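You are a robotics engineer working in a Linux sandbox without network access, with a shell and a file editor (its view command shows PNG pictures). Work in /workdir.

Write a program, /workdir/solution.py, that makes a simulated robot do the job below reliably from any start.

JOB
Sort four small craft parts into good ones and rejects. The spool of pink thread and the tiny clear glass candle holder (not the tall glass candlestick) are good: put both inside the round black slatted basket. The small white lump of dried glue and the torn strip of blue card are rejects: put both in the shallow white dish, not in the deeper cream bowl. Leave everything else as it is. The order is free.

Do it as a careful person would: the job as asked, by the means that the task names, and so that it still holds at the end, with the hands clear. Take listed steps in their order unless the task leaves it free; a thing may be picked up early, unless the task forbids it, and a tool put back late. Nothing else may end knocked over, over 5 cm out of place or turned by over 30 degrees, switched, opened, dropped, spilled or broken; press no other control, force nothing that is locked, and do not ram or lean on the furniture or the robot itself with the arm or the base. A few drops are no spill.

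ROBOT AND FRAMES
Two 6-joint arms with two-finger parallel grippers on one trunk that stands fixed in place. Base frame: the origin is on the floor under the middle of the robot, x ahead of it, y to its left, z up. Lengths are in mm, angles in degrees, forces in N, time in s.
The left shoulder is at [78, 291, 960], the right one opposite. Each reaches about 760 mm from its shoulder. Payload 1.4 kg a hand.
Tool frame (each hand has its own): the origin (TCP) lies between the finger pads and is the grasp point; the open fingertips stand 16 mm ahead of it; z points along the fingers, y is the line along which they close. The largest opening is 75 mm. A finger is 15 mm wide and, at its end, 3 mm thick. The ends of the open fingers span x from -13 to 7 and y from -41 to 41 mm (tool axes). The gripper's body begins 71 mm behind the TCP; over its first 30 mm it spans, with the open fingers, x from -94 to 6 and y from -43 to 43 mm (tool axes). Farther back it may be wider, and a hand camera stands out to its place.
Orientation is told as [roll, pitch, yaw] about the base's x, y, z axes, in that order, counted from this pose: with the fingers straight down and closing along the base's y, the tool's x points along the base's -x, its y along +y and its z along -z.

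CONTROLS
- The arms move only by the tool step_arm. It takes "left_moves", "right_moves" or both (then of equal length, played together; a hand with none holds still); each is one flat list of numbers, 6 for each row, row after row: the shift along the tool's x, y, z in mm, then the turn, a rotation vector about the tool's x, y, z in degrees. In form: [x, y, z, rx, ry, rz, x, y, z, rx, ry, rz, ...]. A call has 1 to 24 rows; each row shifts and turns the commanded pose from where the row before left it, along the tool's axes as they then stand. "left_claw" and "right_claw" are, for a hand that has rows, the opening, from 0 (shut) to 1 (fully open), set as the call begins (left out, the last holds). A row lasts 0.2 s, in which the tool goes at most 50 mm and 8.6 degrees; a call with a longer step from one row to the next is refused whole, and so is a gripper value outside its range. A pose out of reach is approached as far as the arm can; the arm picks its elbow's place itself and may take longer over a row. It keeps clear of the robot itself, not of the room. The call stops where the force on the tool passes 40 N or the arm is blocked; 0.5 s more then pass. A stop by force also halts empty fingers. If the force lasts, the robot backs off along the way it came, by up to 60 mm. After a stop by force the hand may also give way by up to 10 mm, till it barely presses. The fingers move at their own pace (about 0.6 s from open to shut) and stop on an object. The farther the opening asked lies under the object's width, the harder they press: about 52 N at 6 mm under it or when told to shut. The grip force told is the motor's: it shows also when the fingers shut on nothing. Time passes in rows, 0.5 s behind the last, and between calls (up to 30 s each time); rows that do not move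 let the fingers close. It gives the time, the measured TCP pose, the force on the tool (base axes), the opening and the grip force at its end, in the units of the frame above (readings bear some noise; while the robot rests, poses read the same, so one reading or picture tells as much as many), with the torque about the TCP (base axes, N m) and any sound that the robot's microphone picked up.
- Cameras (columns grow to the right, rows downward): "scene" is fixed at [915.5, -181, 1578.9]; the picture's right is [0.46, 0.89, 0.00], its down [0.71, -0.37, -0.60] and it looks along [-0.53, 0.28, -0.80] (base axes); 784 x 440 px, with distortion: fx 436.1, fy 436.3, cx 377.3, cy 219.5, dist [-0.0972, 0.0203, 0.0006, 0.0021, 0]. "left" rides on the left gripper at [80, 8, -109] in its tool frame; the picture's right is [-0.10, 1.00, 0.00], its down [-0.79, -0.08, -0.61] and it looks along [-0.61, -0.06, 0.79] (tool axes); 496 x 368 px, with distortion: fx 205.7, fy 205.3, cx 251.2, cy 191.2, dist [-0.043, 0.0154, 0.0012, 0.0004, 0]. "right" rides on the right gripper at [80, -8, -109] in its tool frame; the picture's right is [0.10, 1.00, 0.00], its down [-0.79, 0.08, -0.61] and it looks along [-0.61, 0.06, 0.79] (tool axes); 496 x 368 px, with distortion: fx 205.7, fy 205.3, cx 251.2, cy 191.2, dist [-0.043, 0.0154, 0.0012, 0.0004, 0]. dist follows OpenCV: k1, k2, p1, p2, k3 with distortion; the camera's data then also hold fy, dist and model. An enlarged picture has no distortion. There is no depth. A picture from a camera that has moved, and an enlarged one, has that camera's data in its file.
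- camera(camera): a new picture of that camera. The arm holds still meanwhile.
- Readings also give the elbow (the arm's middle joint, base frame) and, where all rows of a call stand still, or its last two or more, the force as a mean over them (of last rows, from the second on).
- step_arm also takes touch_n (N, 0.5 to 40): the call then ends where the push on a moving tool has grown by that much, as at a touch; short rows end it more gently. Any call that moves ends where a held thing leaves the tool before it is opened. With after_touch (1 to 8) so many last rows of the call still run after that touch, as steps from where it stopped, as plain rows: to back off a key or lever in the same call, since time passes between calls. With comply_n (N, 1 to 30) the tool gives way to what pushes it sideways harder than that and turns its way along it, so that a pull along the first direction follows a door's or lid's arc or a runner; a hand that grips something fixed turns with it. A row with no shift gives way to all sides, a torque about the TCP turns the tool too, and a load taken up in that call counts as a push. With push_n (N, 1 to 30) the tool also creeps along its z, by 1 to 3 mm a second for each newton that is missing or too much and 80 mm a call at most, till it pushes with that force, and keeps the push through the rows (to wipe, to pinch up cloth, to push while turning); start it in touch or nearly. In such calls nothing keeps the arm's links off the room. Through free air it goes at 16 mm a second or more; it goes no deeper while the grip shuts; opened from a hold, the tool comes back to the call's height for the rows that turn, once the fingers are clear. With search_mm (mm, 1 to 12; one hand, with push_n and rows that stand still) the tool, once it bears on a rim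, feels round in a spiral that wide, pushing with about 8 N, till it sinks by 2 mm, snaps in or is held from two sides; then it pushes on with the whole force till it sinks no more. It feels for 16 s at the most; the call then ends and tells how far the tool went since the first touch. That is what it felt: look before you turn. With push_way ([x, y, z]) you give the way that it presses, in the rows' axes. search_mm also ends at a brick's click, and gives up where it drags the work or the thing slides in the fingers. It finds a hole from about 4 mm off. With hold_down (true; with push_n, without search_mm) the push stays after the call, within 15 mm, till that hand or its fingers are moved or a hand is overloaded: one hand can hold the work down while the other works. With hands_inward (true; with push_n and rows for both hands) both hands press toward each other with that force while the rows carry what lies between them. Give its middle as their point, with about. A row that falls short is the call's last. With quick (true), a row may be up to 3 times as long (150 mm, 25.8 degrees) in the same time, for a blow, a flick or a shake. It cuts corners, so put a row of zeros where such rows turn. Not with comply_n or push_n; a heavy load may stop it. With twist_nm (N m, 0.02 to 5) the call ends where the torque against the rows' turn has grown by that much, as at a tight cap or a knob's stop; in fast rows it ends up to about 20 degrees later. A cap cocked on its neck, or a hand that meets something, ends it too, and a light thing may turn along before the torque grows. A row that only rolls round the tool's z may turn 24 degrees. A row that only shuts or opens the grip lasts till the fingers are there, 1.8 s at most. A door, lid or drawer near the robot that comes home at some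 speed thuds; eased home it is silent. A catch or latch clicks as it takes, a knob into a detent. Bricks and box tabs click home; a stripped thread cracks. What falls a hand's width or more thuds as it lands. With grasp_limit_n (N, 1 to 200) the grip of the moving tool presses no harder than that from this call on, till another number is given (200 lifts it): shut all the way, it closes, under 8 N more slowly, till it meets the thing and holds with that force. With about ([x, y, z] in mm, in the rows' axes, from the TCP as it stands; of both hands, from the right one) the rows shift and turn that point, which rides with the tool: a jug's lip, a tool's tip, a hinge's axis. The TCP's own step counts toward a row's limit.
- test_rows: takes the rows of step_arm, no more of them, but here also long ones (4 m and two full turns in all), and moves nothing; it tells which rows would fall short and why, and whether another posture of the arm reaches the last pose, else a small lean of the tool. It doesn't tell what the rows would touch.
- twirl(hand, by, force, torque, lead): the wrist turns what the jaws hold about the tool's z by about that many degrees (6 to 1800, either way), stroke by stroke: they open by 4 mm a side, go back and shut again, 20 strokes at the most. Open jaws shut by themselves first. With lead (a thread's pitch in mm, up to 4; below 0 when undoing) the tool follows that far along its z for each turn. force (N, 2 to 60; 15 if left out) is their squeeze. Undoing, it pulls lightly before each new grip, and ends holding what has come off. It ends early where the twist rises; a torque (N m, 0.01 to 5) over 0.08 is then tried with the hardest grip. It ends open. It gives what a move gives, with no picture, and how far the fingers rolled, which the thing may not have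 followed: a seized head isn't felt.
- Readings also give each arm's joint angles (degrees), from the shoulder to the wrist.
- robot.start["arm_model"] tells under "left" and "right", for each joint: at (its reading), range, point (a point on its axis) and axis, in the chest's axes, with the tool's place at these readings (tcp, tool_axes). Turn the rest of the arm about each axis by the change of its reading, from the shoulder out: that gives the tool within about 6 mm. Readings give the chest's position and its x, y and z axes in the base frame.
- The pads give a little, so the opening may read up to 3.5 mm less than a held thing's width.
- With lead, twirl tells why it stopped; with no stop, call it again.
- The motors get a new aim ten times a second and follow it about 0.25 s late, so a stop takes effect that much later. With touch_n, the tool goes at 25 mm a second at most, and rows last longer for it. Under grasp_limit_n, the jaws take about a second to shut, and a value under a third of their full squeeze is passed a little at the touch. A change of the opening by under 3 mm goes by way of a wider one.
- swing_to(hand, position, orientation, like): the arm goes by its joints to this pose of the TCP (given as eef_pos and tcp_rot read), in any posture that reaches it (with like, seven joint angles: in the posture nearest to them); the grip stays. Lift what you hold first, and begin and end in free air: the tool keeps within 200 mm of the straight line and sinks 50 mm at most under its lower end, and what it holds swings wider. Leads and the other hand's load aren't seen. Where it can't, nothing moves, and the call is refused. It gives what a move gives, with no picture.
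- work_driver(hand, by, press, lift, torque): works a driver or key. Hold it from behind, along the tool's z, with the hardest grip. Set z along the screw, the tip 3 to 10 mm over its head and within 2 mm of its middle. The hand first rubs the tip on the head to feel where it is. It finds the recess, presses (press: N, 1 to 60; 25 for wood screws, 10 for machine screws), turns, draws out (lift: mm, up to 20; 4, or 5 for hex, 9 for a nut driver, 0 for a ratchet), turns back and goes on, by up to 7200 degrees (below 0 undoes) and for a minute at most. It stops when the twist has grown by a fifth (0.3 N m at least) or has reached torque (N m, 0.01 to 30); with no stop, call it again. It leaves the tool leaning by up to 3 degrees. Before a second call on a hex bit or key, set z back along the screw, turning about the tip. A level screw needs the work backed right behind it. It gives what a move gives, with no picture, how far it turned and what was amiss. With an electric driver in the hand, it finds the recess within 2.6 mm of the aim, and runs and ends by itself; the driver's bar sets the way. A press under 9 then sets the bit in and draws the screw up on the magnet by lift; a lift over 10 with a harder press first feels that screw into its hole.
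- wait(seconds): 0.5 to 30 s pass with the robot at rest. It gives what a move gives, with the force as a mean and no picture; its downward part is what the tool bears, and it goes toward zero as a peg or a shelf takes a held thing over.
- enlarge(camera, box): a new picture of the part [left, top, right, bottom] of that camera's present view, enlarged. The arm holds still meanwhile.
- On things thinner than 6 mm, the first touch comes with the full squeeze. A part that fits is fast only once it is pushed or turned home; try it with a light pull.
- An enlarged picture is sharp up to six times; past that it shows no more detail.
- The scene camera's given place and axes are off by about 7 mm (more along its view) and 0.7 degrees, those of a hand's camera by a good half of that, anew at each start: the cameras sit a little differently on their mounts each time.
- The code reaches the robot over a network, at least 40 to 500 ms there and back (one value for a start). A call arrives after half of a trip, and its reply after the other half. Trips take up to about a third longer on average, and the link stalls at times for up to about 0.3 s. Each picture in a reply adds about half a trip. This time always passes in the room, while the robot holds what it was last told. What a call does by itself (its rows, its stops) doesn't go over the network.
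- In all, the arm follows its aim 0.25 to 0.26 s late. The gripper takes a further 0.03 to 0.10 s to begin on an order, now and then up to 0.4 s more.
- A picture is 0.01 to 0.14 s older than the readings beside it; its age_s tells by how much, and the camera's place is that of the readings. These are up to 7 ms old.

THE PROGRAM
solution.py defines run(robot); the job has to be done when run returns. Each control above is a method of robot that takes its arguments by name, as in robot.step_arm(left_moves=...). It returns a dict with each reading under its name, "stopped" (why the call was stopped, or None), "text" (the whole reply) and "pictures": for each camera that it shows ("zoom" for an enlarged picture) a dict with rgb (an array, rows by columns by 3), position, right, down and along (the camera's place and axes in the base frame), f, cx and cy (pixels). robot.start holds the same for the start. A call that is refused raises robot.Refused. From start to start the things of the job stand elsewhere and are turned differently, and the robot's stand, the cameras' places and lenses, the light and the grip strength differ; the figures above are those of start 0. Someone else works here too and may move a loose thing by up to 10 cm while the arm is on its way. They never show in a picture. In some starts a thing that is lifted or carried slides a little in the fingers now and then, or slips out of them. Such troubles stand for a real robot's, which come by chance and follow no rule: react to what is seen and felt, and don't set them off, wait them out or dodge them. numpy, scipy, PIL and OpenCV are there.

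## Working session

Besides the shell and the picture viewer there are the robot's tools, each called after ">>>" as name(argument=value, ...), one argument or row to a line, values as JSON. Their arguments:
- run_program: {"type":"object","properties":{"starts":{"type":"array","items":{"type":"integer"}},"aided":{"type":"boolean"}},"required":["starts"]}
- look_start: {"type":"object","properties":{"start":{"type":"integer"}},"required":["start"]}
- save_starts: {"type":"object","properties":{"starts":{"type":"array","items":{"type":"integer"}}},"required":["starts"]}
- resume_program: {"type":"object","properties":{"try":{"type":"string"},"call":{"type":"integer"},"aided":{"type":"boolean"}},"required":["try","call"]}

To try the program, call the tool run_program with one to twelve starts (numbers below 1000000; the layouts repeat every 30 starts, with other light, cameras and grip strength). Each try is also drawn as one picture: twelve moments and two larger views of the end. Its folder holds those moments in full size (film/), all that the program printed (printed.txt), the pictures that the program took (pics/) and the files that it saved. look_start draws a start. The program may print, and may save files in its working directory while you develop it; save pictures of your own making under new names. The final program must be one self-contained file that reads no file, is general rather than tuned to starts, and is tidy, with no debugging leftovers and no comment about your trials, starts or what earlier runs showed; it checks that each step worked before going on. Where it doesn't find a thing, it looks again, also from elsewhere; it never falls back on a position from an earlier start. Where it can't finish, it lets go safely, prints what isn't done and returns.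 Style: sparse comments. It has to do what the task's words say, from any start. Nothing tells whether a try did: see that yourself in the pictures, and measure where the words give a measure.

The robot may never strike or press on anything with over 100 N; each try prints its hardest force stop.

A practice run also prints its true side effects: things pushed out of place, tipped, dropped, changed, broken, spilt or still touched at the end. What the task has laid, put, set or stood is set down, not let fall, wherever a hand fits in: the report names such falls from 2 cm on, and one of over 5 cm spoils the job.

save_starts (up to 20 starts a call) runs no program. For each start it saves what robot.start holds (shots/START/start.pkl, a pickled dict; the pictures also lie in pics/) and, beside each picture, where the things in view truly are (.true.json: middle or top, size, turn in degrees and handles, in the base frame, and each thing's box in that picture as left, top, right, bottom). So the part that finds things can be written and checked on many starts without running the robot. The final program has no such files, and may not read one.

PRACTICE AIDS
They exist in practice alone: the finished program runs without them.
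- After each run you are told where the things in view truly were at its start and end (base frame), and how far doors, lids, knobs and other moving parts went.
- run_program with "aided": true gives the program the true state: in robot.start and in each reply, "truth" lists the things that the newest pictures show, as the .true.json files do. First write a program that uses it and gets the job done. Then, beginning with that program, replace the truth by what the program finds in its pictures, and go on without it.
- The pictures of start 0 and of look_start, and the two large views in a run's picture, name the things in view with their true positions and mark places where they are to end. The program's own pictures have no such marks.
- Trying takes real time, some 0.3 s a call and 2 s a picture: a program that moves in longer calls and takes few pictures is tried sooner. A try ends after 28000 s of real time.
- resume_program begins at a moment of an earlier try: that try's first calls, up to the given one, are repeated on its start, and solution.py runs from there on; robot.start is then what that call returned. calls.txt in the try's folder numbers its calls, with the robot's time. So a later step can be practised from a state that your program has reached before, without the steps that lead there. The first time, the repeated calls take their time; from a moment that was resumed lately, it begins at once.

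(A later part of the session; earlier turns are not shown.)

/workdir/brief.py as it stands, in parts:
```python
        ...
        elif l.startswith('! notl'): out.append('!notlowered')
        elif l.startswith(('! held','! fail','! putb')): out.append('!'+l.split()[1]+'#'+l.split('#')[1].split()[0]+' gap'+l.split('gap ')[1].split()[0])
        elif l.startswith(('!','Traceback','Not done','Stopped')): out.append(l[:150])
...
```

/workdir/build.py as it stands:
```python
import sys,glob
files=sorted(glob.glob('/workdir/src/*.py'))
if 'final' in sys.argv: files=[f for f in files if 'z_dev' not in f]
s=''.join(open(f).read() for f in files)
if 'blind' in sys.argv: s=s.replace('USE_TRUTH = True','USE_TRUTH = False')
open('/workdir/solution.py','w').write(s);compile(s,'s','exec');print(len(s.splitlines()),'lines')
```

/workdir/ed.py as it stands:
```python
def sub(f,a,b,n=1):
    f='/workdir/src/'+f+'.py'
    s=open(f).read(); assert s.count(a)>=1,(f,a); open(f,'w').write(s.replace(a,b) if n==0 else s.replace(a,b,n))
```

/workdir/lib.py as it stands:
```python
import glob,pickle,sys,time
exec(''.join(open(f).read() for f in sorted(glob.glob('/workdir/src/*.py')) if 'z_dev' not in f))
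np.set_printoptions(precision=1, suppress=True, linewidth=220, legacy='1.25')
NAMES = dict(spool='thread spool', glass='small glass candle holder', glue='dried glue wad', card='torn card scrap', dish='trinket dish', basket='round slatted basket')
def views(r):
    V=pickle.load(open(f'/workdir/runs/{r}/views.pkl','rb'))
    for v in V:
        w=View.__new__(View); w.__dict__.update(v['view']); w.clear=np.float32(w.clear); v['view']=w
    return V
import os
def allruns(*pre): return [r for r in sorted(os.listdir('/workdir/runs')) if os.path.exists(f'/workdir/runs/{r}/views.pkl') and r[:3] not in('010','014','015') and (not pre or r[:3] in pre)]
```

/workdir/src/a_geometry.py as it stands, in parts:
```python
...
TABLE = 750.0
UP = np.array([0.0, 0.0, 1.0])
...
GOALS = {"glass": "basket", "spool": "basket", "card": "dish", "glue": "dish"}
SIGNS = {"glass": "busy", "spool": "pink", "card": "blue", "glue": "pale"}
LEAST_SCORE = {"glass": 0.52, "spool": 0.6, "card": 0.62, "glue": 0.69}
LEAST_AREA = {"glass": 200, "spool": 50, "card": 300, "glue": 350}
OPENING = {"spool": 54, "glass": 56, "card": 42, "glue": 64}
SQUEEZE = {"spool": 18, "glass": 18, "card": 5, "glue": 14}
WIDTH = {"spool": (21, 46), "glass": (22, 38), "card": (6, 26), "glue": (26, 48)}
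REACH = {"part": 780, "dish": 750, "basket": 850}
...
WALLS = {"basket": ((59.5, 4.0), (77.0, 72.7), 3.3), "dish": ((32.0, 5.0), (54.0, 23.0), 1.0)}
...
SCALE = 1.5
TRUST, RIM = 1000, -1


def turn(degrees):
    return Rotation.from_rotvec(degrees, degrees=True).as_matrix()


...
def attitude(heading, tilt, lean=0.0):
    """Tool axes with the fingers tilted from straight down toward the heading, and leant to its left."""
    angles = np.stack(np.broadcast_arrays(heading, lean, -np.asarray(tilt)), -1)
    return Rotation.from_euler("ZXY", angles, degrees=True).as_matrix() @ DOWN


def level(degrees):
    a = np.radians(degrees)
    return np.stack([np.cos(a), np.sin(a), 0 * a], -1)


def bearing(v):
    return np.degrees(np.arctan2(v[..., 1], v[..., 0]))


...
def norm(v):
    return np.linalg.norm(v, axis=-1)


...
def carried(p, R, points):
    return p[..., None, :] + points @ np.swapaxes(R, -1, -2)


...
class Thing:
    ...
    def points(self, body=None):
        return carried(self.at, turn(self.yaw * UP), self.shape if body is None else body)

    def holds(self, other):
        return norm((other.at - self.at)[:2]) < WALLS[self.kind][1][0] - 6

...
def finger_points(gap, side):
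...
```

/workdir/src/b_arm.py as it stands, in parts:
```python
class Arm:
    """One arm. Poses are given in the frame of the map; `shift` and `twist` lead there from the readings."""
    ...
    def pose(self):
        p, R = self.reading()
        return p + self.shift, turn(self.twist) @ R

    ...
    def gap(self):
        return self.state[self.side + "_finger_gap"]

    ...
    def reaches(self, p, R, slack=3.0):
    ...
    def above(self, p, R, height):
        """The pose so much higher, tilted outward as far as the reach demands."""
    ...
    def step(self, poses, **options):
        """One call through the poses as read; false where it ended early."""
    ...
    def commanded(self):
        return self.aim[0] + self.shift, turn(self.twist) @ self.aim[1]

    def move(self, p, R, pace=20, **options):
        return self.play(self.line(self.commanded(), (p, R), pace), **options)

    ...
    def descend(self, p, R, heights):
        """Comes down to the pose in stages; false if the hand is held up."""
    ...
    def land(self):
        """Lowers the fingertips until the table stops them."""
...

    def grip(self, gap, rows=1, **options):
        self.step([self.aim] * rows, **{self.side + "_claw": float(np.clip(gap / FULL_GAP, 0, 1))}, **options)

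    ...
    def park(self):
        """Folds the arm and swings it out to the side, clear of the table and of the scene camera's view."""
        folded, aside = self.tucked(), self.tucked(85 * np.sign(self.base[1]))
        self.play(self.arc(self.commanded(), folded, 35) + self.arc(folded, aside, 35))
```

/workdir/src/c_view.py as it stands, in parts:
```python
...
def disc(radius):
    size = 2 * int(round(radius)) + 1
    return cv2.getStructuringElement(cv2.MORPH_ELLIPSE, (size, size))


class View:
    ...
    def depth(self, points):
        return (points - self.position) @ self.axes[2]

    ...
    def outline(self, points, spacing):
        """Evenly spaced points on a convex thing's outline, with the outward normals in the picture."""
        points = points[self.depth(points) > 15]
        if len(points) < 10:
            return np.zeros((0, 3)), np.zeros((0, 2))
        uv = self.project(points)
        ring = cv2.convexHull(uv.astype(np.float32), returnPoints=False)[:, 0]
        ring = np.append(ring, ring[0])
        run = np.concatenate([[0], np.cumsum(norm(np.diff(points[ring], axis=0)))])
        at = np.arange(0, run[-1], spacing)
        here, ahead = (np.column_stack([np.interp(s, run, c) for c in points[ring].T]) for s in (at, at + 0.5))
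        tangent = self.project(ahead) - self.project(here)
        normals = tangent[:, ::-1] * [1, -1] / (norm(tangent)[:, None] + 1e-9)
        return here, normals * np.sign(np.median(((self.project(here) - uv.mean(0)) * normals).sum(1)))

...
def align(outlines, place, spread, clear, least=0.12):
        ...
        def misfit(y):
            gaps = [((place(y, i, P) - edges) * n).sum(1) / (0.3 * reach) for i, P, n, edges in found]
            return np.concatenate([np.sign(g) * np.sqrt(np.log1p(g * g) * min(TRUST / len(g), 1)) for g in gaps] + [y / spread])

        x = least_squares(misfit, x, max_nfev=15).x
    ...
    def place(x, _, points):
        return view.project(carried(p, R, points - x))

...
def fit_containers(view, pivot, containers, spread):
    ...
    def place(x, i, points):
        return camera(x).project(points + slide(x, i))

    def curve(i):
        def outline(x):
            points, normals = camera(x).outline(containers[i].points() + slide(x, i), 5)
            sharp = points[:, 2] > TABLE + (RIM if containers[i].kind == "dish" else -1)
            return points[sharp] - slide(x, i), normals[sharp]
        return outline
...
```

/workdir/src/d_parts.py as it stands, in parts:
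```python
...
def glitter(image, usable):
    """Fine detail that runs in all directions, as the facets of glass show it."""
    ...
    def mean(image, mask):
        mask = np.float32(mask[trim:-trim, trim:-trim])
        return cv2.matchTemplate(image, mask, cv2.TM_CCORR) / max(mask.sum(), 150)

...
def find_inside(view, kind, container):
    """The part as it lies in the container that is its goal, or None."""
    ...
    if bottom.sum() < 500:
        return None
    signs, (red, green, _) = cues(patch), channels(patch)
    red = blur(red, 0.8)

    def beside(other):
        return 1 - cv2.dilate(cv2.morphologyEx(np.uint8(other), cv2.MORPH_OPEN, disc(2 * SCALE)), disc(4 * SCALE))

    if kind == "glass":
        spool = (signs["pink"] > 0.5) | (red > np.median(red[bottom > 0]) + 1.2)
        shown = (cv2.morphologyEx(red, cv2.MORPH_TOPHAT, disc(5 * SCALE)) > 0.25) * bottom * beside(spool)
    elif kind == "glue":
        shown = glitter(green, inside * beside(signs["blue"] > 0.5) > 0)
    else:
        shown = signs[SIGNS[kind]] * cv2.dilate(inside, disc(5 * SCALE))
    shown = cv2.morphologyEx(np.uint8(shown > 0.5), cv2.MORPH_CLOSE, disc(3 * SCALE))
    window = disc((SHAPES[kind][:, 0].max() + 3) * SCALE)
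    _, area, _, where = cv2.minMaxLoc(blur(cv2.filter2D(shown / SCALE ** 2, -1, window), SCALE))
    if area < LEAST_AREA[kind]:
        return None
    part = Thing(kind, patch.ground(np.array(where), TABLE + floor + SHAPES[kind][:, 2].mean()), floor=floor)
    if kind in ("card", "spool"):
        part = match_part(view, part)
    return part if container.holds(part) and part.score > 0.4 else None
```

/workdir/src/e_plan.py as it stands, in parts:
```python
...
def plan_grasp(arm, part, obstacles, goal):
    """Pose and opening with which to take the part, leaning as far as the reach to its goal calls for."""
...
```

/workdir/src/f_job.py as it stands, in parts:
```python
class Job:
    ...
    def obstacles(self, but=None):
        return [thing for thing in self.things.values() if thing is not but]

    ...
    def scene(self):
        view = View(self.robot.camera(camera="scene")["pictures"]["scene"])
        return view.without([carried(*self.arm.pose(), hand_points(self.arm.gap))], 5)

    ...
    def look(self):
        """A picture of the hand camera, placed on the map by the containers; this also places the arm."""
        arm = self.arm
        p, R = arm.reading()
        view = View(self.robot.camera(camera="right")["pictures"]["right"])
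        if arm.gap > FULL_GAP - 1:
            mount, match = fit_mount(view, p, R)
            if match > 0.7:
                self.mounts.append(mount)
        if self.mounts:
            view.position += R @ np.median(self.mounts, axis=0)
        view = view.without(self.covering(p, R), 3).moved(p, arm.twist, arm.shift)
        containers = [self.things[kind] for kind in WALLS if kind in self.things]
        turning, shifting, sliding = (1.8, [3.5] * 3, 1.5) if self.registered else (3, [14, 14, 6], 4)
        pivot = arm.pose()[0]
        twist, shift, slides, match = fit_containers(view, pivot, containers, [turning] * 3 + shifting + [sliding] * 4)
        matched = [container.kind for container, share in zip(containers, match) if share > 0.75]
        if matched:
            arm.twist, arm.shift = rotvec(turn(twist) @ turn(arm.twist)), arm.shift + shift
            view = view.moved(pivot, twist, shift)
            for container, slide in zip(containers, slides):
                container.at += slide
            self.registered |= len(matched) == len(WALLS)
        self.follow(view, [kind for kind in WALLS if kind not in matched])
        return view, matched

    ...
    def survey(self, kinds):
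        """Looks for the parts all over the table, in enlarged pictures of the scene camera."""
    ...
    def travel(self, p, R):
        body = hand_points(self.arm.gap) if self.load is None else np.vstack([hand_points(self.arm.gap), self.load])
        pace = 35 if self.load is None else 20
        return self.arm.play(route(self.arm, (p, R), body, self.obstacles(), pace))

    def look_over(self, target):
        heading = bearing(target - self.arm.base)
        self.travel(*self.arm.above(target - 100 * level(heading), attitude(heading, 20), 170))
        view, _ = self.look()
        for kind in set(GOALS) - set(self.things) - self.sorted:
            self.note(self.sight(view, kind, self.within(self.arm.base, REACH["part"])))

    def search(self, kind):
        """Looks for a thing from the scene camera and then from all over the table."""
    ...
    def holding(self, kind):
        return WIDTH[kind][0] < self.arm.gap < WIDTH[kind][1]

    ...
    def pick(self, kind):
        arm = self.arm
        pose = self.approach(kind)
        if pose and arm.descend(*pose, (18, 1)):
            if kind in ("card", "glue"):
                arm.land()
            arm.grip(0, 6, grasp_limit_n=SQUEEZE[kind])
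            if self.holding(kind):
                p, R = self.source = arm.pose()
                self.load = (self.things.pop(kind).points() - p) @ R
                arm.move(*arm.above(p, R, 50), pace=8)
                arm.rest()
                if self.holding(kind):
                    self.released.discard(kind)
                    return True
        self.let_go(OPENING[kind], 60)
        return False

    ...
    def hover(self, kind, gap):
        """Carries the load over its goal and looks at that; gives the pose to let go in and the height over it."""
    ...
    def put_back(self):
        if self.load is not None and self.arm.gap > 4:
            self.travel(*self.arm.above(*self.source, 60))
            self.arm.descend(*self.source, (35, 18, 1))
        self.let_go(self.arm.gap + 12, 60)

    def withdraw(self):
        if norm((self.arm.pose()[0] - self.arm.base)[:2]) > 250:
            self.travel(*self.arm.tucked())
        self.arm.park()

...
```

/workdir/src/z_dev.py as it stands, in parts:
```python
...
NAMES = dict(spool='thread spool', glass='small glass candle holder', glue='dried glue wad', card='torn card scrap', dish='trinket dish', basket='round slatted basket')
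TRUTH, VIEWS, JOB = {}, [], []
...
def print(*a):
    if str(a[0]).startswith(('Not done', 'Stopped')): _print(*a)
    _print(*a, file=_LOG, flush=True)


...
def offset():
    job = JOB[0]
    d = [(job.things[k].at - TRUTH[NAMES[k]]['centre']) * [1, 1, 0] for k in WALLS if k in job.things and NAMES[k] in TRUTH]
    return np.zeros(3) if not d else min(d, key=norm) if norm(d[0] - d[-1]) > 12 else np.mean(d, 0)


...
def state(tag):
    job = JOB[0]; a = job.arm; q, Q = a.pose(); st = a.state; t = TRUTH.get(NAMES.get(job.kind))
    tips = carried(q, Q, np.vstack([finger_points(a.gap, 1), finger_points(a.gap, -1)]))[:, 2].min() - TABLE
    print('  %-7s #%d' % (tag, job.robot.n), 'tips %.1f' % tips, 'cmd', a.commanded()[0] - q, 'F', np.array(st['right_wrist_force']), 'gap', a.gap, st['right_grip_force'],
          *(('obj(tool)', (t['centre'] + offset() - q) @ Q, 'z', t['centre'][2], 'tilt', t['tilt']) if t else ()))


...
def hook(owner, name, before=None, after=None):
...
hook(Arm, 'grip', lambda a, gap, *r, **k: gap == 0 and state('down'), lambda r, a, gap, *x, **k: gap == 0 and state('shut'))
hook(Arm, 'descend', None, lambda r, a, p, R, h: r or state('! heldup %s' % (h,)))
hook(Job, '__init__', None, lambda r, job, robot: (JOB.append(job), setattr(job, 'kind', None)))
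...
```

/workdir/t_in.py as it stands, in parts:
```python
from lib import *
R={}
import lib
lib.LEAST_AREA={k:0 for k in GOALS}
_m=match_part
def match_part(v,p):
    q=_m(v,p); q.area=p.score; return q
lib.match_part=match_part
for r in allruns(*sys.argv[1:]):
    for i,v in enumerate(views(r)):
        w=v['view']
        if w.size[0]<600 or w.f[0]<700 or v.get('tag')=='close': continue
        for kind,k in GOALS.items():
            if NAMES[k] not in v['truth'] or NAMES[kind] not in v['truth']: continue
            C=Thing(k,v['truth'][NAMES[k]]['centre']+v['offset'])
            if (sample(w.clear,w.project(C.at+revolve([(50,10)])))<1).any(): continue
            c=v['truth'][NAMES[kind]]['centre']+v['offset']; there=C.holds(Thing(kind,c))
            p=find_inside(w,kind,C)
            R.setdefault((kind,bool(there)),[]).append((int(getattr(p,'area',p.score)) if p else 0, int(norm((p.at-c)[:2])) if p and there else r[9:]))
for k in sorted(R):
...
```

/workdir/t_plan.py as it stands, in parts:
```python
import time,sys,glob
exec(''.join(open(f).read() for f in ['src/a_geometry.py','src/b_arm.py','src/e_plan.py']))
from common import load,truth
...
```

```bash
cd /workdir && python3 - <<'E'
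from ed import sub
sub('a_geometry','TRUST, RIM = 1000, -1\n','')
sub('c_view','''            gaps = [((place(y, i, P) - edges) * n).sum(1) / (0.3 * reach) for i, P, n, edges in found]
            return np.concatenate([np.sign(g) * np.sqrt(np.log1p(g * g) * min(TRUST / len(g), 1)) for g in gaps] + [y / spread])
''','''            # The points of one outline err together, so each outline counts as 20 of them at most.
            gaps = [((place(y, i, P) - edges) * n).sum(1) / (0.3 * reach) for i, P, n, edges in found]
            terms = [np.sign(g) * np.sqrt(np.log1p(g * g) * min(20 / len(g), 1)) for g in gaps]
            return np.concatenate(terms + [y / spread])
''')
sub('c_view','''            sharp = points[:, 2] > TABLE + (RIM if containers[i].kind == "dish" else -1)
''','''            sharp = (points[:, 2] > TABLE + 20) | (containers[i].kind == "basket")  # the dish's foot is in its shade
''')
sub('c_view','points = points[self.depth(points) > 15]','points = points[self.depth(points) > 0.3 * norm(points - self.position)]')
sub('f_job','(1.8, [3.5] * 3, 1.5)','(1.5, [3.5] * 3, 1.5)')
sub('d_parts','''    if kind == "glass":
        spool = (signs["pink"] > 0.5) | (red > np.median(red[bottom > 0]) + 1.2)
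        shown = (cv2.morphologyEx(red, cv2.MORPH_TOPHAT, disc(5 * SCALE)) > 0.25) * bottom * beside(spool)
    elif kind == "glue":
        shown = glitter(green, inside * beside(signs["blue"] > 0.5) > 0)
    else:
        shown = signs[SIGNS[kind]] * cv2.dilate(inside, disc(5 * SCALE))
''','''    spool = np.uint8((signs["pink"] > 0.5) | (red > np.median(red[bottom > 0]) + 1.2))
    if kind == "glass":
        shown = (cv2.morphologyEx(red, cv2.MORPH_TOPHAT, disc(5 * SCALE)) > 0.25) * bottom * beside(spool)
    elif kind == "spool":
        shown = cv2.erode(spool, disc(3.5 * SCALE)) * inside
    elif kind == "glue":
        shown = glitter(green, inside * beside(signs["blue"] > 0.5) > 0)
    else:
        shown = signs["blue"] * cv2.dilate(inside, disc(5 * SCALE))
''')
sub('d_parts','''    return part if container.holds(part) and part.score > 0.4 else None
''','''    return part if container.holds(part) else None
''')
s=open('t_in.py').read()
s=s.replace("p=find_inside(w,kind,C)","lib.Thing.holds=lambda *a:True; p=find_inside(w,kind,C); lib.Thing.holds=H").replace("R={}","R={};H=Thing.holds")
s=s.replace("def match_part(v,p):\n    q=_m(v,p); q.area=p.score; return q","_mm=cv2.minMaxLoc;A=[0]\ndef mm(x):\n    r=_mm(x)\n    if x.dtype==np.float64: A[0]=r[1]\n    return r\ncv2.minMaxLoc=mm").replace("lib.match_part=match_part\n","").replace("getattr(p,'area',p.score)","A[0]")
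s=s.replace("if w.size[0]<600 or w.f[0]<700 or v.get('tag')=='close': continue","if w.size[0]<600 or w.f[0]<700 or v.get('tag')=='close' or (v.get('tag')=='sight' and v['call']>60): continue")
open('t_in.py','w').write(s)
E
python3 t_in.py 009 011 012 013 016 017
```

```text
('card', False) 61 [(122, '2'), (121, '2'), (0, '0'), (0, '0'), (0, '4'), (0, '4'), (0, '4'), (0, '4'), (0, '22'), (0, '22'), (0, '5'), (0, '5')]
('card', True) 19 [(690, 8), (690, 8), (691, 8), (692, 8), (780, 4), (783, 6), (785, 5), (786, 3), (838, 12), (840, 12), (849, 7), (851, 7)]
    err [12, 12, 8, 8, 8, 8, 8, 7, 7, 6, 6, 5, 5, 4, 4, 3, 3, 1, 1]
('glass', False) 31 [(128, '27'), (116, '27'), (93, '27'), (91, '27'), (69, '3'), (64, '3'), (61, '15'), (39, '3'), (33, '3'), (32, '15'), (22, '2'), (20, '2')]
('glass', True) 38 [(281, 4), (293, 4), (321, 5), (370, 7), (374, 4), (376, 8), (401, 3), (405, 4), (407, 4), (412, 3), (431, 3), (440, 0)]
    err [12, 11, 10, 8, 7, 7, 7, 7, 5, 5, 5, 5, 4, 4, 4, 4, 4, 4, 4, 3, 3, 3, 3, 3, 3]
('glue', False) 64 [(160, '9'), (84, '24'), (81, '5'), (78, '5'), (73, '5'), (73, '5'), (70, '24'), (68, '29'), (56, '4'), (52, '4'), (48, '4'), (46, '4')]
('glue', True) 16 [(808, 6), (820, 3), (822, 1), (826, 2), (832, 2), (836, 5), (843, 7), (845, 8), (846, 8), (860, 5), (873, 4), (893, 1)]
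    err [8, 8, 7, 6, 5, 5, 4, 3, 2, 2, 2, 1, 1, 1, 0, 0]
('spool', False) 41 [(37, '27'), (35, '27'), (29, '2'), (29, '27'), (28, '2'), (28, '27'), (26, '27'), (24, '5'), (19, '5'), (13, '5'), (8, '5'), (7, '5')]
('spool', True) 28 [(242, 1), (250, 1), (250, 1), (250, 1), (252, 4), (252, 4), (255, 1), (264, 5), (265, 5), (303, 0), (308, 0), (314, 0)]
    err [5, 5, 4, 4, 3, 3, 2, 2, 2, 2, 2, 1, 1, 1, 1, 1, 1, 1, 1, 1, 0, 0, 0, 0, 0]
```

```bash
cd /workdir && python3 - <<'E'
from ed import sub
sub('a_geometry','"spool": 50,','"spool": 130,')
sub('a_geometry','"card": (6, 26), "glue": (26, 48)','"card": (6, 21), "glue": (26, 46)')
sub('b_arm','''    def grip(self, gap''','''    def ease(self, gap):
        """Takes the weight off the fingertips until they have closed to that gap."""
        top = self.pose()[0][2] + 2.5
        for _ in range(9):
            if self.gap > gap and self.pose()[0][2] < top:
                p, R = self.commanded()
                self.move(p + 3.5 * UP, R, pace=2)

    def grip(self, gap''')
sub('f_job','''grasp_limit_n=SQUEEZE[kind])
''','''grasp_limit_n=SQUEEZE[kind])
            arm.ease(WIDTH[kind][1])
''')
sub('z_dev',"hook(Arm, 'descend'","hook(Arm, 'ease', lambda a, g: setattr(a, 'n0', JOB[0].robot.n), lambda r, a, g: JOB[0].robot.n > a.n0 and state('! eased'))\nhook(Arm, 'descend'")
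s=open('build.py').read()
s=s.replace("if 'blind' in sys.argv: s=s.replace('USE_TRUTH = True','USE_TRUTH = False')","s+=''.join(open(f).read() for f in sys.argv[1:] if f.endswith('.py'))")
open('build.py','w').write(s)
sub
s=open('brief.py').read().replace("'! putb')","'! putb','! eased')")
open('brief.py','w').write(s)
E
cat > exp_card.py <<'E'


def _work(self):
    self.survey(GOALS)
    Arm(self.robot, "left").park()
    middle = np.mean([self.things[kind].at for kind in WALLS], axis=0)
    self.look_over(middle - 60 * level(bearing(middle - self.arm.base)))
    for force in (5, 9, 5, 9, 5, 9):
        SQUEEZE['card'] = force
        if not self.search('card'): break
        old = self.things['card']
        if self.pick('card'):
            g = self.arm.gap
            self.hover('card', 27); state('hover')
            self.arm.step([self.arm.aim] * 15); state('waited')
            print('T force %d gap %.1f -> %.1f' % (force, g, self.arm.gap), 'OK' if self.holding('card') else 'LOST')
            held = self.holding('card')
            self.put_back()
            if held:
                self.things['card'] = old
                continue
        else:
            print('T force %d NOPICK' % force)
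        self.things.pop('card', None)
        self.withdraw()
Job.work = _work
E
python3 build.py exp_card.py
```

```text
1308 lines
```

>>> run_program(
  starts=[0,15,19,24,27],
  aided=true,
)

```text
start 0: the program ran to its end; ended at 245 s after 157 calls; force stops 0; side effects: none; picture: runs/018_start0/film.png
truly, at the start (base frame, mm): thread spool middle [414.0, 54.0, 771.0], turned 78.0 degrees; round slatted basket middle [659.0, 2.0, 788.0], turned -45.0 degrees; small glass candle holder middle [361.0, 30.0, 764.0], turned 104.0 degrees; dried glue wad middle [292.0, 131.0, 756.0], turned -29.0 degrees; trinket dish middle [542.0, 111.0, 762.0], turned -141.0 degrees; torn card scrap middle [452.0, -44.0, 759.0], turned 53.0 degrees; ring light middle [514.0, 321.0, 955.0], turned -45.0 degrees; ring light key middle [493.0, 309.0, 772.0], slid to -0.0 (shut 0.0, open 2.0); eraser middle [553.0, -161.0, 756.0], turned -45.0 degrees; wide glue brush middle [624.0, 175.0, 756.0], turned -41.0 degrees; brush water cup middle [596.0, 401.0, 793.0], turned -45.0 degrees
truly, at the end (base frame, mm): thread spool middle [414.0, 54.0, 771.0], turned 78.0 degrees; round slatted basket middle [659.0, 2.0, 788.0], turned -45.0 degrees; small glass candle holder middle [361.0, 30.0, 764.0], turned 104.0 degrees; dried glue wad middle [292.0, 131.0, 756.0], turned -29.0 degrees; trinket dish middle [542.0, 111.0, 762.0], turned -141.0 degrees; torn card scrap middle [471.0, -47.0, 759.0], turned 53.0 degrees; glued vase middle [255.0, 648.0, 802.0], turned -45.0 degrees; shallow plastic tub middle [274.0, 668.0, 777.0], turned -28.0 degrees; glue dish middle [141.0, 754.0, 763.0], turned -26.0 degrees; silver glitter jar lid middle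 [133.0, 870.0, 866.0], turned -45.0 degrees; flat glue brush middle [-13.0, 845.0, 756.0], turned -53.0 degrees; silver glitter jar middle [133.0, 870.0, 811.0], turned -45.0 degrees
truly, parts that move: ring light key slides from 0 (shut) to 2 (open) mm: -0 at the start, -0 to -0 on the way, -0 at the end
Not done: the glass is not in the basket.
Not done: the spool is not in the basket.
Not done: the card is not in the dish.
Not done: the glue is not in the dish.

start 15: the program ran to its end; ended at 143 s after 76 calls; force stops 0; side effects: torn header on the floor; torn header was dropped, not set down; picture: runs/018_start15/film.png
truly, at the start (base frame, mm): thread spool middle [570.0, -126.0, 771.0], turned 106.0 degrees; round slatted basket middle [700.0, -202.0, 788.0], turned 117.0 degrees; small glass candle holder middle [417.0, 13.0, 764.0], turned -118.0 degrees; dried glue wad middle [329.0, 29.0, 756.0], turned 161.0 degrees; trinket dish middle [564.0, 12.0, 762.0], turned -138.0 degrees; torn card scrap middle [347.0, -91.0, 759.0], turned 142.0 degrees; ring light middle [549.0, 215.0, 955.0], turned -45.0 degrees; ring light key middle [528.0, 203.0, 772.0], slid to -0.0 (shut 0.0, open 2.0); eraser middle [589.0, -267.0, 756.0], turned -45.0 degrees
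truly, at the end (base frame, mm): thread spool middle [570.0, -126.0, 771.0], turned 106.0 degrees; round slatted basket middle [700.0, -202.0, 788.0], turned 117.0 degrees; small glass candle holder middle [417.0, 13.0, 764.0], turned -118.0 degrees; dried glue wad middle [329.0, 29.0, 756.0], turned 161.0 degrees; trinket dish middle [564.0, 12.0, 762.0], turned -138.0 degrees; torn card scrap middle [286.0, -149.0, 4.0], turned 48.0 degrees; glued vase middle [290.0, 542.0, 802.0], turned -45.0 degrees; glue dish middle [176.0, 648.0, 763.0], turned -26.0 degrees; silver glitter jar lid middle [168.0, 764.0, 866.0], turned -45.0 degrees; shallow plastic tub middle [309.0, 562.0, 777.0], turned -28.0 degrees; flat glue brush middle [22.0, 739.0, 756.0], turned -53.0 degrees; silver glitter jar middle [168.0, 764.0, 811.0], turned -45.0 degrees; glue bottle lid middle [95.0, 823.0, 861.0], turned 105.0 degrees; glue bottle middle [95.0, 823.0, 807.0], turned 105.0 degrees; tall glass candlestick middle [260.0, 790.0, 852.0], turned -35.0 degrees
truly, parts that move: ring light key slides from 0 (shut) to 2 (open) mm: -0 at the start, -0 to -0 on the way, -0 at the end
Not done: the glass is not in the basket.
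Not done: the spool is not in the basket.
Not done: the card is not in the dish.
Not done: the glue is not in the dish.

start 19: the program ran to its end; ended at 24 s after 9 calls; force stops 0; side effects: none; picture: runs/018_start19/film.png
truly, at the start (base frame, mm): thread spool middle [479.0, 33.0, 771.0], turned -93.0 degrees; round slatted basket middle [730.0, 2.0, 788.0], turned -45.0 degrees; small glass candle holder middle [540.0, -18.0, 764.0], turned -52.0 degrees; dried glue wad middle [371.0, 93.0, 756.0], turned -23.0 degrees; trinket dish middle [474.0, 185.0, 762.0], turned -138.0 degrees; torn card scrap middle [490.0, -66.0, 759.0], turned -178.0 degrees; ring light middle [585.0, 321.0, 955.0], turned -45.0 degrees; ring light key middle [564.0, 309.0, 772.0], slid to -0.0 (shut 0.0, open 2.0)
truly, at the end (base frame, mm): thread spool middle [479.0, 33.0, 771.0], turned -93.0 degrees; round slatted basket middle [730.0, 2.0, 788.0], turned -45.0 degrees; small glass candle holder middle [540.0, -18.0, 764.0], turned -52.0 degrees; dried glue wad middle [371.0, 93.0, 756.0], turned -23.0 degrees; trinket dish middle [474.0, 185.0, 762.0], turned -138.0 degrees; torn card scrap middle [490.0, -66.0, 759.0], turned -178.0 degrees; shallow plastic tub middle [344.0, 668.0, 777.0], turned -28.0 degrees
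truly, parts that move: ring light key slides from 0 (shut) to 2 (open) mm: -0 at the start, -0 to -0 on the way, -0 at the end
Traceback (most recent call last):
  File "solution.py", line 1278, in run
    _run(Spy(robot))
    ~~~~^^^^^^^^^^^^
  File "solution.py", line 1144, in run
    job.work()
    ~~~~~~~~^^
  File "solution.py", line 1288, in _work
    middle = np.mean([self.things[kind].at for kind in WALLS], axis=0)
                      ~~~~~~~~~~~^^^^^^
KeyError: 'dish'

start 24: the program ran to its end; ended at 244 s after 133 calls; force stops 0; side effects: none; picture: runs/018_start24/film.png
truly, at the start (base frame, mm): thread spool middle [682.0, 11.0, 771.0], turned -100.0 degrees; round slatted basket middle [793.0, -120.0, 788.0], turned 146.0 degrees; small glass candle holder middle [453.0, 50.0, 764.0], turned -142.0 degrees; dried glue wad middle [428.0, 150.0, 756.0], turned -149.0 degrees; trinket dish middle [617.0, 115.0, 762.0], turned -45.0 degrees; torn card scrap middle [595.0, -64.0, 759.0], turned 15.0 degrees; ring light middle [620.0, 286.0, 955.0], turned -45.0 degrees
truly, at the end (base frame, mm): thread spool middle [682.0, 11.0, 771.0], turned -100.0 degrees; round slatted basket middle [775.0, -64.0, 788.0], turned 147.0 degrees; small glass candle holder middle [453.0, 50.0, 764.0], turned -142.0 degrees; dried glue wad middle [428.0, 150.0, 756.0], turned -149.0 degrees; trinket dish middle [617.0, 115.0, 762.0], turned -45.0 degrees; torn card scrap middle [603.0, 6.0, 759.0], turned 24.0 degrees; glue dish middle [246.0, 719.0, 763.0], turned -26.0 degrees; glued vase middle [361.0, 613.0, 802.0], turned -45.0 degrees; flat glue brush middle [93.0, 810.0, 756.0], turned -53.0 degrees; silver glitter jar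 lid middle [239.0, 834.0, 866.0], turned -45.0 degrees; shallow plastic tub middle [379.0, 633.0, 777.0], turned -28.0 degrees; silver glitter jar middle [239.0, 834.0, 811.0], turned -45.0 degrees; glue bottle lid middle [166.0, 894.0, 861.0], turned 105.0 degrees
truly, parts that move: ring light key slides from 0 (shut) to 2 (open) mm: -0 at the start, -0 to -0 on the way, -0 at the end
Not done: the glass is not in the basket.
Not done: the spool is not in the basket.
Not done: the card is not in the dish.
Not done: the glue is not in the dish.

start 27: the program ran to its end; ended at 302 s after 166 calls; force stops 0; side effects: none; picture: runs/018_start27/film.png
truly, at the start (base frame, mm): thread spool middle [649.0, -148.0, 771.0], turned 67.0 degrees; round slatted basket middle [730.0, -69.0, 788.0], turned -45.0 degrees; small glass candle holder middle [440.0, -96.0, 764.0], turned 57.0 degrees; dried glue wad middle [408.0, 5.0, 756.0], turned -69.0 degrees; trinket dish middle [590.0, 60.0, 762.0], turned 32.0 degrees; torn card scrap middle [506.0, -123.0, 759.0], turned -42.0 degrees; ring light middle [585.0, 251.0, 955.0], turned -45.0 degrees; ring light key middle [563.0, 239.0, 772.0], slid to -0.0 (shut 0.0, open 2.0); eraser middle [624.0, -231.0, 756.0], turned -45.0 degrees
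truly, at the end (base frame, mm): thread spool middle [649.0, -148.0, 771.0], turned 67.0 degrees; round slatted basket middle [730.0, -69.0, 788.0], turned -45.0 degrees; small glass candle holder middle [440.0, -96.0, 764.0], turned 57.0 degrees; dried glue wad middle [408.0, 5.0, 756.0], turned -69.0 degrees; trinket dish middle [590.0, 60.0, 762.0], turned 32.0 degrees; torn card scrap middle [506.0, -110.0, 759.0], turned -47.0 degrees; glue dish middle [211.0, 684.0, 763.0], turned -26.0 degrees; glued vase middle [325.0, 578.0, 802.0], turned -45.0 degrees; silver glitter jar lid middle [203.0, 799.0, 866.0], turned -45.0 degrees; flat glue brush middle [57.0, 774.0, 756.0], turned -53.0 degrees; shallow plastic tub middle [344.0, 598.0, 777.0], turned -28.0 degrees; silver glitter jar middle [203.0, 799.0, 811.0], turned -45.0 degrees; glue bottle lid middle [130.0, 858.0, 861.0], turned 105.0 degrees; glue bottle middle [130.0, 858.0, 807.0], turned 105.0 degrees; tall glass candlestick middle [296.0, 825.0, 852.0], turned -35.0 degrees
truly, parts that move: ring light key slides from 0 (shut) to 2 (open) mm: -0 at the start, -0 to -0 on the way, -0 at the end
Not done: the glass is not in the basket.
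Not done: the spool is not in the basket.
Not done: the card is not in the dish.
Not done: the glue is not in the dish.
```

```bash
cd /workdir && for s in 0 24 27; do echo == $s; grep -E "^T |STOP|^!" runs/018_start$s/dev.txt | cut -c1-150; done; echo; grep -vE "sight|plan|look" runs/018_start15/dev.txt | cut -c1-200 | head -40; echo; grep -E "shut|picked|hover|waited" runs/018_start27/dev.txt | cut -c1-170
```

```text
== 0
T force 5 gap 17.0 -> 17.0 OK
T force 9 gap 16.6 -> 16.6 OK
T force 5 gap 16.4 -> 16.4 OK
T force 9 gap 16.8 -> 16.8 OK
T force 5 gap 17.0 -> 17.0 OK
  STOP call 149 stopped in row 7 (right hand): the held thing left the tool; the commanded pose is now the measured one
T force 9 NOPICK
== 24
T force 5 gap 16.7 -> 16.7 OK
T force 9 gap 16.7 -> 16.7 OK
  STOP call 49 stopped in row 13 (right hand): the held thing left the tool; the commanded pose is now the measured one
! lost none (close 0.16)
T force 5 NOPICK
  STOP call 83 stopped in row 8 (right hand): the held thing left the tool; the commanded pose is now the measured one
T force 9 gap 16.7 -> 0.0 LOST
! follow #91 scene ['basket 1.55 at [782. -70.] yaw 0 err [-0.3 -0.5]', 'dish 1.01 at [625. 110.] yaw 0 err [0.3 0.5]']
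T force 5 gap 16.0 -> 16.0 OK
  STOP call 111 stopped in row 10 (right hand): the held thing left the tool; the commanded pose is now the measured one
! lost none (close 0.48)
T force 9 NOPICK
== 27
T force 5 gap 16.2 -> 15.6 OK
  STOP call 49 stopped in row 7 (right hand): the held thing left the tool; the commanded pose is now the measured one
T force 9 NOPICK
T force 5 gap 17.2 -> 16.8 OK
  STOP call 99 stopped in row 7 (right hand): the held thing left the tool; the commanded pose is now the measured one
T force 9 NOPICK
T force 5 gap 16.4 -> 16.4 OK
T force 9 gap 16.8 -> 16.8 OK

SURVEY ['glass', 'spool', 'card', 'glue']
OVER [ 566.6 -115.7  750. ]
PICK card 23.9 card 0.81 at [337. -92.] yaw 146 err [-1.2 -1.2] eyaw 4
  spot card 0.86 at [338. -94.] yaw 143 err [-0.1 -2.5] eyaw 1 (close 0.86)
  spot card 0.78 at [337. -94.] yaw 143 err [-1.2 -2.8] eyaw 1 (close 0.78)
  down    #19 tips 3.3 cmd [ 0.3  0.4 -9. ] F [-2.8 -1.9  5.9] gap 42.0 0.2 obj(tool) [ 0.   3.7 11.5] z 759.0 tilt 0
  shut    #20 tips 3.2 cmd [-3.9 -2.1 -9. ] F [-2.1 -2.1  5.6] gap 30.5 4.3 obj(tool) [ 1.9 -1.  11.2] z 759.0 tilt 0
  ! eased #23 tips 4.1 cmd [-0.5  1.4  0.6] F [ 0.3 -1.1  1. ] gap 16.8 19.4 obj(tool) [ 1.3  2.7 10.2] z 761.0 tilt 2
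  STOP call 24 stopped in row 7 (right hand): the held thing left the tool; the commanded pose is now the measured one
  ! failed #28 tips 95.0 cmd [3.7 2.9 7.6] F [-0.9  0.2 -1.4] gap 75.0 0.1 obj(tool) [ 18.1  12.1 102.4] z 759.0 tilt 0
T force 5 NOPICK
SURVEY ['card']
PICK card 65.7 card 0.81 at [332. -94.] yaw 150 err [-1.7 -2. ] eyaw 4
  spot card 0.83 at [333. -96.] yaw 147 err [-0.1 -4.1] eyaw 1 (close 0.83)
  spot card 0.78 at [333. -96.] yaw 147 err [-0.8 -3.7] eyaw 1 (close 0.78)
  down    #46 tips 3.1 cmd [ 1.5 -3.5 -7.2] F [-1.5  0.6  4.8] gap 42.0 0.1 obj(tool) [ 1.1  2.8 11.1] z 759.0 tilt 0
  shut    #47 tips 3.2 cmd [-1.1 -3.8 -7.4] F [0.3 1.2 6.1] gap 17.4 7.4 obj(tool) [ 3.4  3.3 10.9] z 759.0 tilt 0
  STOP call 48 stopped in row 6 (right hand): the held thing left the tool; the commanded pose is now the measured one
  ! failed #52 tips 72.2 cmd [2.6 2.5 6.8] F [-0.6  0.5 -1.4] gap 75.0 0.2 obj(tool) [143.2 -48.9 825.1] z 4.0 tilt 117
T force 9 NOPICK
SURVEY ['card']
OVER [381.3 158.7 750. ]
OVER [518.8  21.2 750. ]
OVER [ 601.  -155.1  750. ]
OVER [717.9 -60.6 750. ]
OVER [633.5 101.5 750. ]
OVER [472.6 228.  750. ]
Not done: the glass is not in the basket.
Not done: the spool is not in the basket.
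Not done: the card is not in the dish.
Not done: the glue is not in the dish.
end cpu 19

  shut    #22 tips 2.0 cmd [ -3.9   0.6 -11.6] F [0.6 0.  3.5] gap 16.4 9.2 obj(tool) [5.2 2.6 9.2] z 759.0 tilt 2
  picked  #24 tips 41.6 cmd [ 3.2  1.3 10.2] F [ 0.5 -0.3 -2.5] gap 16.2 7.4 obj(tool) [ 5.7  3.2 10.9] z 797.0 tilt 7
  hover   #26 tips 57.1 cmd [1.1 3.  0.5] F [-9.4 -7.8 -0.1] gap 15.6 4.2 obj(tool) [ 6.5  3.1 12.6] z 815.0 tilt 6
  waited  #27 tips 57.6 cmd [1.  2.8 0. ] F [-7.  -5.2 -1.5] gap 15.6 3.7 obj(tool) [ 7.3  3.4 12.9] z 815.0 tilt 6
  shut    #48 tips -0.3 cmd [ -4.6  -2.4 -12.7] F [3.5 1.1 4.7] gap 16.4 5.5 obj(tool) [0.2 0.3 8.6] z 759.0 tilt 0
  shut    #73 tips 0.3 cmd [ 2.7  2.2 -5.5] F [-4.  -1.2  3.1] gap 17.2 6.9 obj(tool) [-0.2  0.6  7.3] z 761.0 tilt 1
  picked  #75 tips 36.3 cmd [ 7.4  3.8 13.6] F [ 0.5  1.7 -1.7] gap 17.2 6.5 obj(tool) [0.5 0.4 8.5] z 796.0 tilt 2
  hover   #77 tips 59.0 cmd [1.9 5.  3.6] F [8.2 4.7 1. ] gap 16.8 4.2 obj(tool) [-0.3 -2.2 10.5] z 818.0 tilt 19
  waited  #78 tips 57.8 cmd [2.8 4.9 4.8] F [-7.2 -5.4 -0.3] gap 16.8 4.1 obj(tool) [-1.6 -2.8  9.9] z 818.0 tilt 19
  shut    #98 tips -1.5 cmd [2.8 3.2 0.1] F [-2.9 -1.8  0.9] gap 15.6 6.4 obj(tool) [-2.8 -1.3  8.4] z 759.0 tilt 0
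  shut    #124 tips -0.3 cmd [-5.5 -2.7 -8.9] F [1.4 2.3 3.3] gap 16.6 7.7 obj(tool) [2.2 0.4 7.9] z 759.0 tilt 2
  picked  #126 tips 39.9 cmd [3.4 1.5 9.7] F [-0.3 -0.2 -2.1] gap 16.4 6.3 obj(tool) [2.7 1.1 9.1] z 798.0 tilt 6
  hover   #128 tips 69.1 cmd [-2.5  1.4 -6.4] F [1.1 0.9 0.3] gap 16.4 6.2 obj(tool) [ 0.2 -0.2 11.6] z 827.0 tilt 18
  waited  #129 tips 68.7 cmd [-2.4  1.4 -6. ] F [-1.4 -0.8  0.4] gap 16.4 6.7 obj(tool) [-0.1 -0.2 11.3] z 827.0 tilt 18
  shut    #150 tips -2.0 cmd [ -4.4  -2.  -12.1] F [-2.  -1.2  4.3] gap 16.8 10.5 obj(tool) [ 0.7 -0.2  5.5] z 760.0 tilt 4
  picked  #152 tips 38.8 cmd [3.8 1.5 8.9] F [ 0.5 -1.5 -2.9] gap 16.8 10.6 obj(tool) [ 1.1 -0.5  7.6] z 799.0 tilt 5
  hover   #154 tips 69.4 cmd [-1.2  1.3 -6.7] F [-7.8 -4.9  0.3] gap 16.8 11.1 obj(tool) [-1.5 -0.5 10.8] z 829.0 tilt 18
  waited  #155 tips 69.5 cmd [-1.2  1.1 -6.8] F [-7.4 -4.7 -0.2] gap 16.8 10.8 obj(tool) [-1.3 -0.7 10.8] z 829.0 tilt 18
```

```bash
cd /workdir && ls runs/018_start19/pics | head -3; python3 - <<'E'
import cv2,glob,numpy as np
a=cv2.imread(sorted(glob.glob('runs/018_start19/pics/*scene.png'))[0])
b=cv2.imread(sorted(glob.glob('runs/017_start19/pics/*scene.png'))[2])
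cv2.imwrite('o.png',np.hstack([a,b]))
E
```

```text
000_left.json
000_left.png
000_right.json
```

```bash
cd /workdir && cat > exp_card.py <<'E'


def _trial(self, force, target, tilt, tag=''):
    arm = self.arm; t = TRUTH[NAMES['card']]
    if t['centre'][2] < 700 or t['tilt'] > 20: return False
    part = self.things['card'] = Thing('card', t['centre'] + offset(), t['yaw'])
    p, R, gap = plan_grasp(arm, part, self.obstacles(part), self.things['dish'])
    if tilt is not None:
        R2 = attitude(bearing(R[:, 1]) - 90, tilt); p2 = part.at + 5 * UP - 11 * R2[:, 2]
        p2[2] = TABLE + 1 - carried(np.zeros(3), R2, finger_points(gap, 1))[:, 2].min()
        if arm.reaches(p2, R2): p, R = p2, R2
    self.travel(*arm.above(p, R, 50))
    if not hasattr(self, 'n') or self.n % 4 == 0: self.look()
    self.n = getattr(self, 'n', 0) + 1
    arm.grip(gap); arm.descend(p, R, (25, 12, 1)); arm.land()
    def rel():
        q, Q = arm.pose(); t = TRUTH[NAMES['card']]
        return '%.1f/%.1f/z%.0f/t%d' % (arm.gap, arm.state['right_grip_force'], (t['centre'] + offset() - q) @ Q[:, 2], t['tilt'])
    Fz = arm.state['right_wrist_force'][2]; lean = np.degrees(np.arcsin(arm.pose()[1][2, 1]))
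    arm.grip(target, 8, grasp_limit_n=force); out = [rel()]
    arm.ease(21); out.append(rel())
    src = arm.pose()
    for i in range(3):
        c = arm.commanded(); arm.move(c[0] + 12 * UP, c[1], pace=4); out.append(rel())
    arm.move(*arm.above(*src, 40)); c = arm.commanded()
    ok = arm.gap > 4 and arm.move(c[0], turn(18 * level(bearing(c[0] - arm.base) - 90)) @ c[1]) and arm.move(*c)
    arm.step([arm.aim] * 15); out.append(rel())
    ok = TRUTH[NAMES['card']]['centre'][2] > 768
    print('T f%g to%d tilt%d lean%.1f Fz%.1f' % (force, target, np.degrees(np.arccos(-R[2, 2])), lean, Fz), 'OK  ' if ok else 'LOST', *out)
    if ok: arm.descend(*src, (18, 1))
    arm.grip(42, 3); arm.move(*arm.above(*arm.pose(), 50))
    return True


def _work(self):
    self.survey([])
    Arm(self.robot, "left").park()
    self.search('dish')
    middle = np.mean([self.things[kind].at for kind in WALLS], axis=0)
    self.look_over(middle - 60 * level(bearing(middle - self.arm.base)))
    self.kind = 'card'
    for k in ('glass', 'spool', 'glue'): self.things[k] = Thing(k, TRUTH[NAMES[k]]['centre'] + offset())
    for cfg in CFGS:
        if not _trial(self, *cfg): break
    self.sorted = set(GOALS)
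Job.work = _work
CFGS = [(2, 0, None), (3, 0, None), (5, 15, None), (5, 0, None), (9, 15, None), (9, 0, None)] * 3
E
python3 build.py exp_card.py
```

```text
1329 lines
```

>>> run_program(
  starts=[0,24,27],
  aided=true,
)

```text
start 0: the program ran to its end; ended at 419 s after 279 calls; force stops 1, the hardest at 40 N; side effects: none; picture: runs/019_start0/film.png
truly, at the start (base frame, mm): thread spool middle [414.0, 54.0, 771.0], turned 78.0 degrees; round slatted basket middle [659.0, 2.0, 788.0], turned -45.0 degrees; small glass candle holder middle [361.0, 30.0, 764.0], turned 104.0 degrees; dried glue wad middle [292.0, 131.0, 756.0], turned -29.0 degrees; trinket dish middle [542.0, 111.0, 762.0], turned -141.0 degrees; torn card scrap middle [452.0, -44.0, 759.0], turned 53.0 degrees; ring light middle [514.0, 321.0, 955.0], turned -45.0 degrees; ring light key middle [493.0, 309.0, 772.0], slid to -0.0 (shut 0.0, open 2.0); eraser middle [553.0, -161.0, 756.0], turned -45.0 degrees; wide glue brush middle [624.0, 175.0, 756.0], turned -41.0 degrees; brush water cup middle [596.0, 401.0, 793.0], turned -45.0 degrees
truly, at the end (base frame, mm): thread spool middle [414.0, 54.0, 771.0], turned 78.0 degrees; round slatted basket middle [659.0, 2.0, 788.0], turned -45.0 degrees; small glass candle holder middle [361.0, 30.0, 764.0], turned 104.0 degrees; dried glue wad middle [292.0, 131.0, 756.0], turned -29.0 degrees; trinket dish middle [542.0, 111.0, 762.0], turned -141.0 degrees; torn card scrap middle [543.0, -107.0, 754.0], turned 42.0 degrees; glued vase middle [255.0, 648.0, 802.0], turned -45.0 degrees; shallow plastic tub middle [274.0, 668.0, 777.0], turned -28.0 degrees; glue dish middle [141.0, 754.0, 763.0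], turned -26.0 degrees; silver glitter jar lid middle [133.0, 870.0, 866.0], turned -45.0 degrees; flat glue brush middle [-13.0, 845.0, 756.0], turned -53.0 degrees; silver glitter jar middle [133.0, 870.0, 811.0], turned -45.0 degrees
truly, parts that move: ring light key slides from 0 (shut) to 2 (open) mm: -0 at the start, -0 to -0 on the way, -0 at the end

start 24: the program ran to its end; ended at 562 s after 352 calls; force stops 1, the hardest at 40 N; side effects: none; picture: runs/019_start24/film.png
truly, at the start (base frame, mm): thread spool middle [682.0, 11.0, 771.0], turned -100.0 degrees; round slatted basket middle [793.0, -120.0, 788.0], turned 146.0 degrees; small glass candle holder middle [453.0, 50.0, 764.0], turned -142.0 degrees; dried glue wad middle [428.0, 150.0, 756.0], turned -149.0 degrees; trinket dish middle [617.0, 115.0, 762.0], turned -45.0 degrees; torn card scrap middle [595.0, -64.0, 759.0], turned 15.0 degrees; ring light middle [620.0, 286.0, 955.0], turned -45.0 degrees
truly, at the end (base frame, mm): thread spool middle [682.0, 11.0, 771.0], turned -100.0 degrees; round slatted basket middle [793.0, -120.0, 788.0], turned 146.0 degrees; small glass candle holder middle [453.0, 50.0, 764.0], turned -142.0 degrees; dried glue wad middle [428.0, 150.0, 756.0], turned -149.0 degrees; trinket dish middle [617.0, 115.0, 762.0], turned -45.0 degrees; torn card scrap middle [650.0, -154.0, 759.0], turned 13.0 degrees; glue dish middle [246.0, 719.0, 763.0], turned -26.0 degrees; glued vase middle [361.0, 613.0, 802.0], turned -45.0 degrees; flat glue brush middle [93.0, 810.0, 756.0], turned -53.0 degrees; silver glitter jar lid middle [239.0, 834.0, 866.0], turned -45.0 degrees; shallow plastic tub middle [379.0,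 633.0, 777.0], turned -28.0 degrees; silver glitter jar middle [239.0, 834.0, 811.0], turned -45.0 degrees; glue bottle lid middle [166.0, 894.0, 861.0], turned 105.0 degrees
truly, parts that move: ring light key slides from 0 (shut) to 2 (open) mm: -0 at the start, -0 to -0 on the way, -0 at the end

start 27: the program ran to its end; ended at 576 s after 360 calls; force stops 0; side effects: none; picture: runs/019_start27/film.png
truly, at the start (base frame, mm): thread spool middle [649.0, -148.0, 771.0], turned 67.0 degrees; round slatted basket middle [730.0, -69.0, 788.0], turned -45.0 degrees; small glass candle holder middle [440.0, -96.0, 764.0], turned 57.0 degrees; dried glue wad middle [408.0, 5.0, 756.0], turned -69.0 degrees; trinket dish middle [590.0, 60.0, 762.0], turned 32.0 degrees; torn card scrap middle [506.0, -123.0, 759.0], turned -42.0 degrees; ring light middle [585.0, 251.0, 955.0], turned -45.0 degrees; ring light key middle [563.0, 239.0, 772.0], slid to -0.0 (shut 0.0, open 2.0); eraser middle [624.0, -231.0, 756.0], turned -45.0 degrees
truly, at the end (base frame, mm): thread spool middle [649.0, -148.0, 771.0], turned 67.0 degrees; round slatted basket middle [730.0, -69.0, 788.0], turned -45.0 degrees; small glass candle holder middle [440.0, -96.0, 764.0], turned 57.0 degrees; dried glue wad middle [408.0, 5.0, 756.0], turned -69.0 degrees; trinket dish middle [590.0, 60.0, 762.0], turned 32.0 degrees; torn card scrap middle [517.0, -127.0, 759.0], turned -46.0 degrees; glue dish middle [211.0, 684.0, 763.0], turned -26.0 degrees; glued vase middle [325.0, 578.0, 802.0], turned -45.0 degrees; silver glitter jar lid middle [203.0, 799.0, 866.0], turned -45.0 degrees; flat glue brush middle [57.0, 774.0, 756.0], turned -53.0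 degrees; shallow plastic tub middle [344.0, 598.0, 777.0], turned -28.0 degrees; silver glitter jar middle [203.0, 799.0, 811.0], turned -45.0 degrees; glue bottle lid middle [130.0, 858.0, 861.0], turned 105.0 degrees; glue bottle middle [130.0, 858.0, 807.0], turned 105.0 degrees; tall glass candlestick middle [296.0, 825.0, 852.0], turned -35.0 degrees
truly, parts that move: ring light key slides from 0 (shut) to 2 (open) mm: -0 at the start, -0 to -0 on the way, -0 at the end
```

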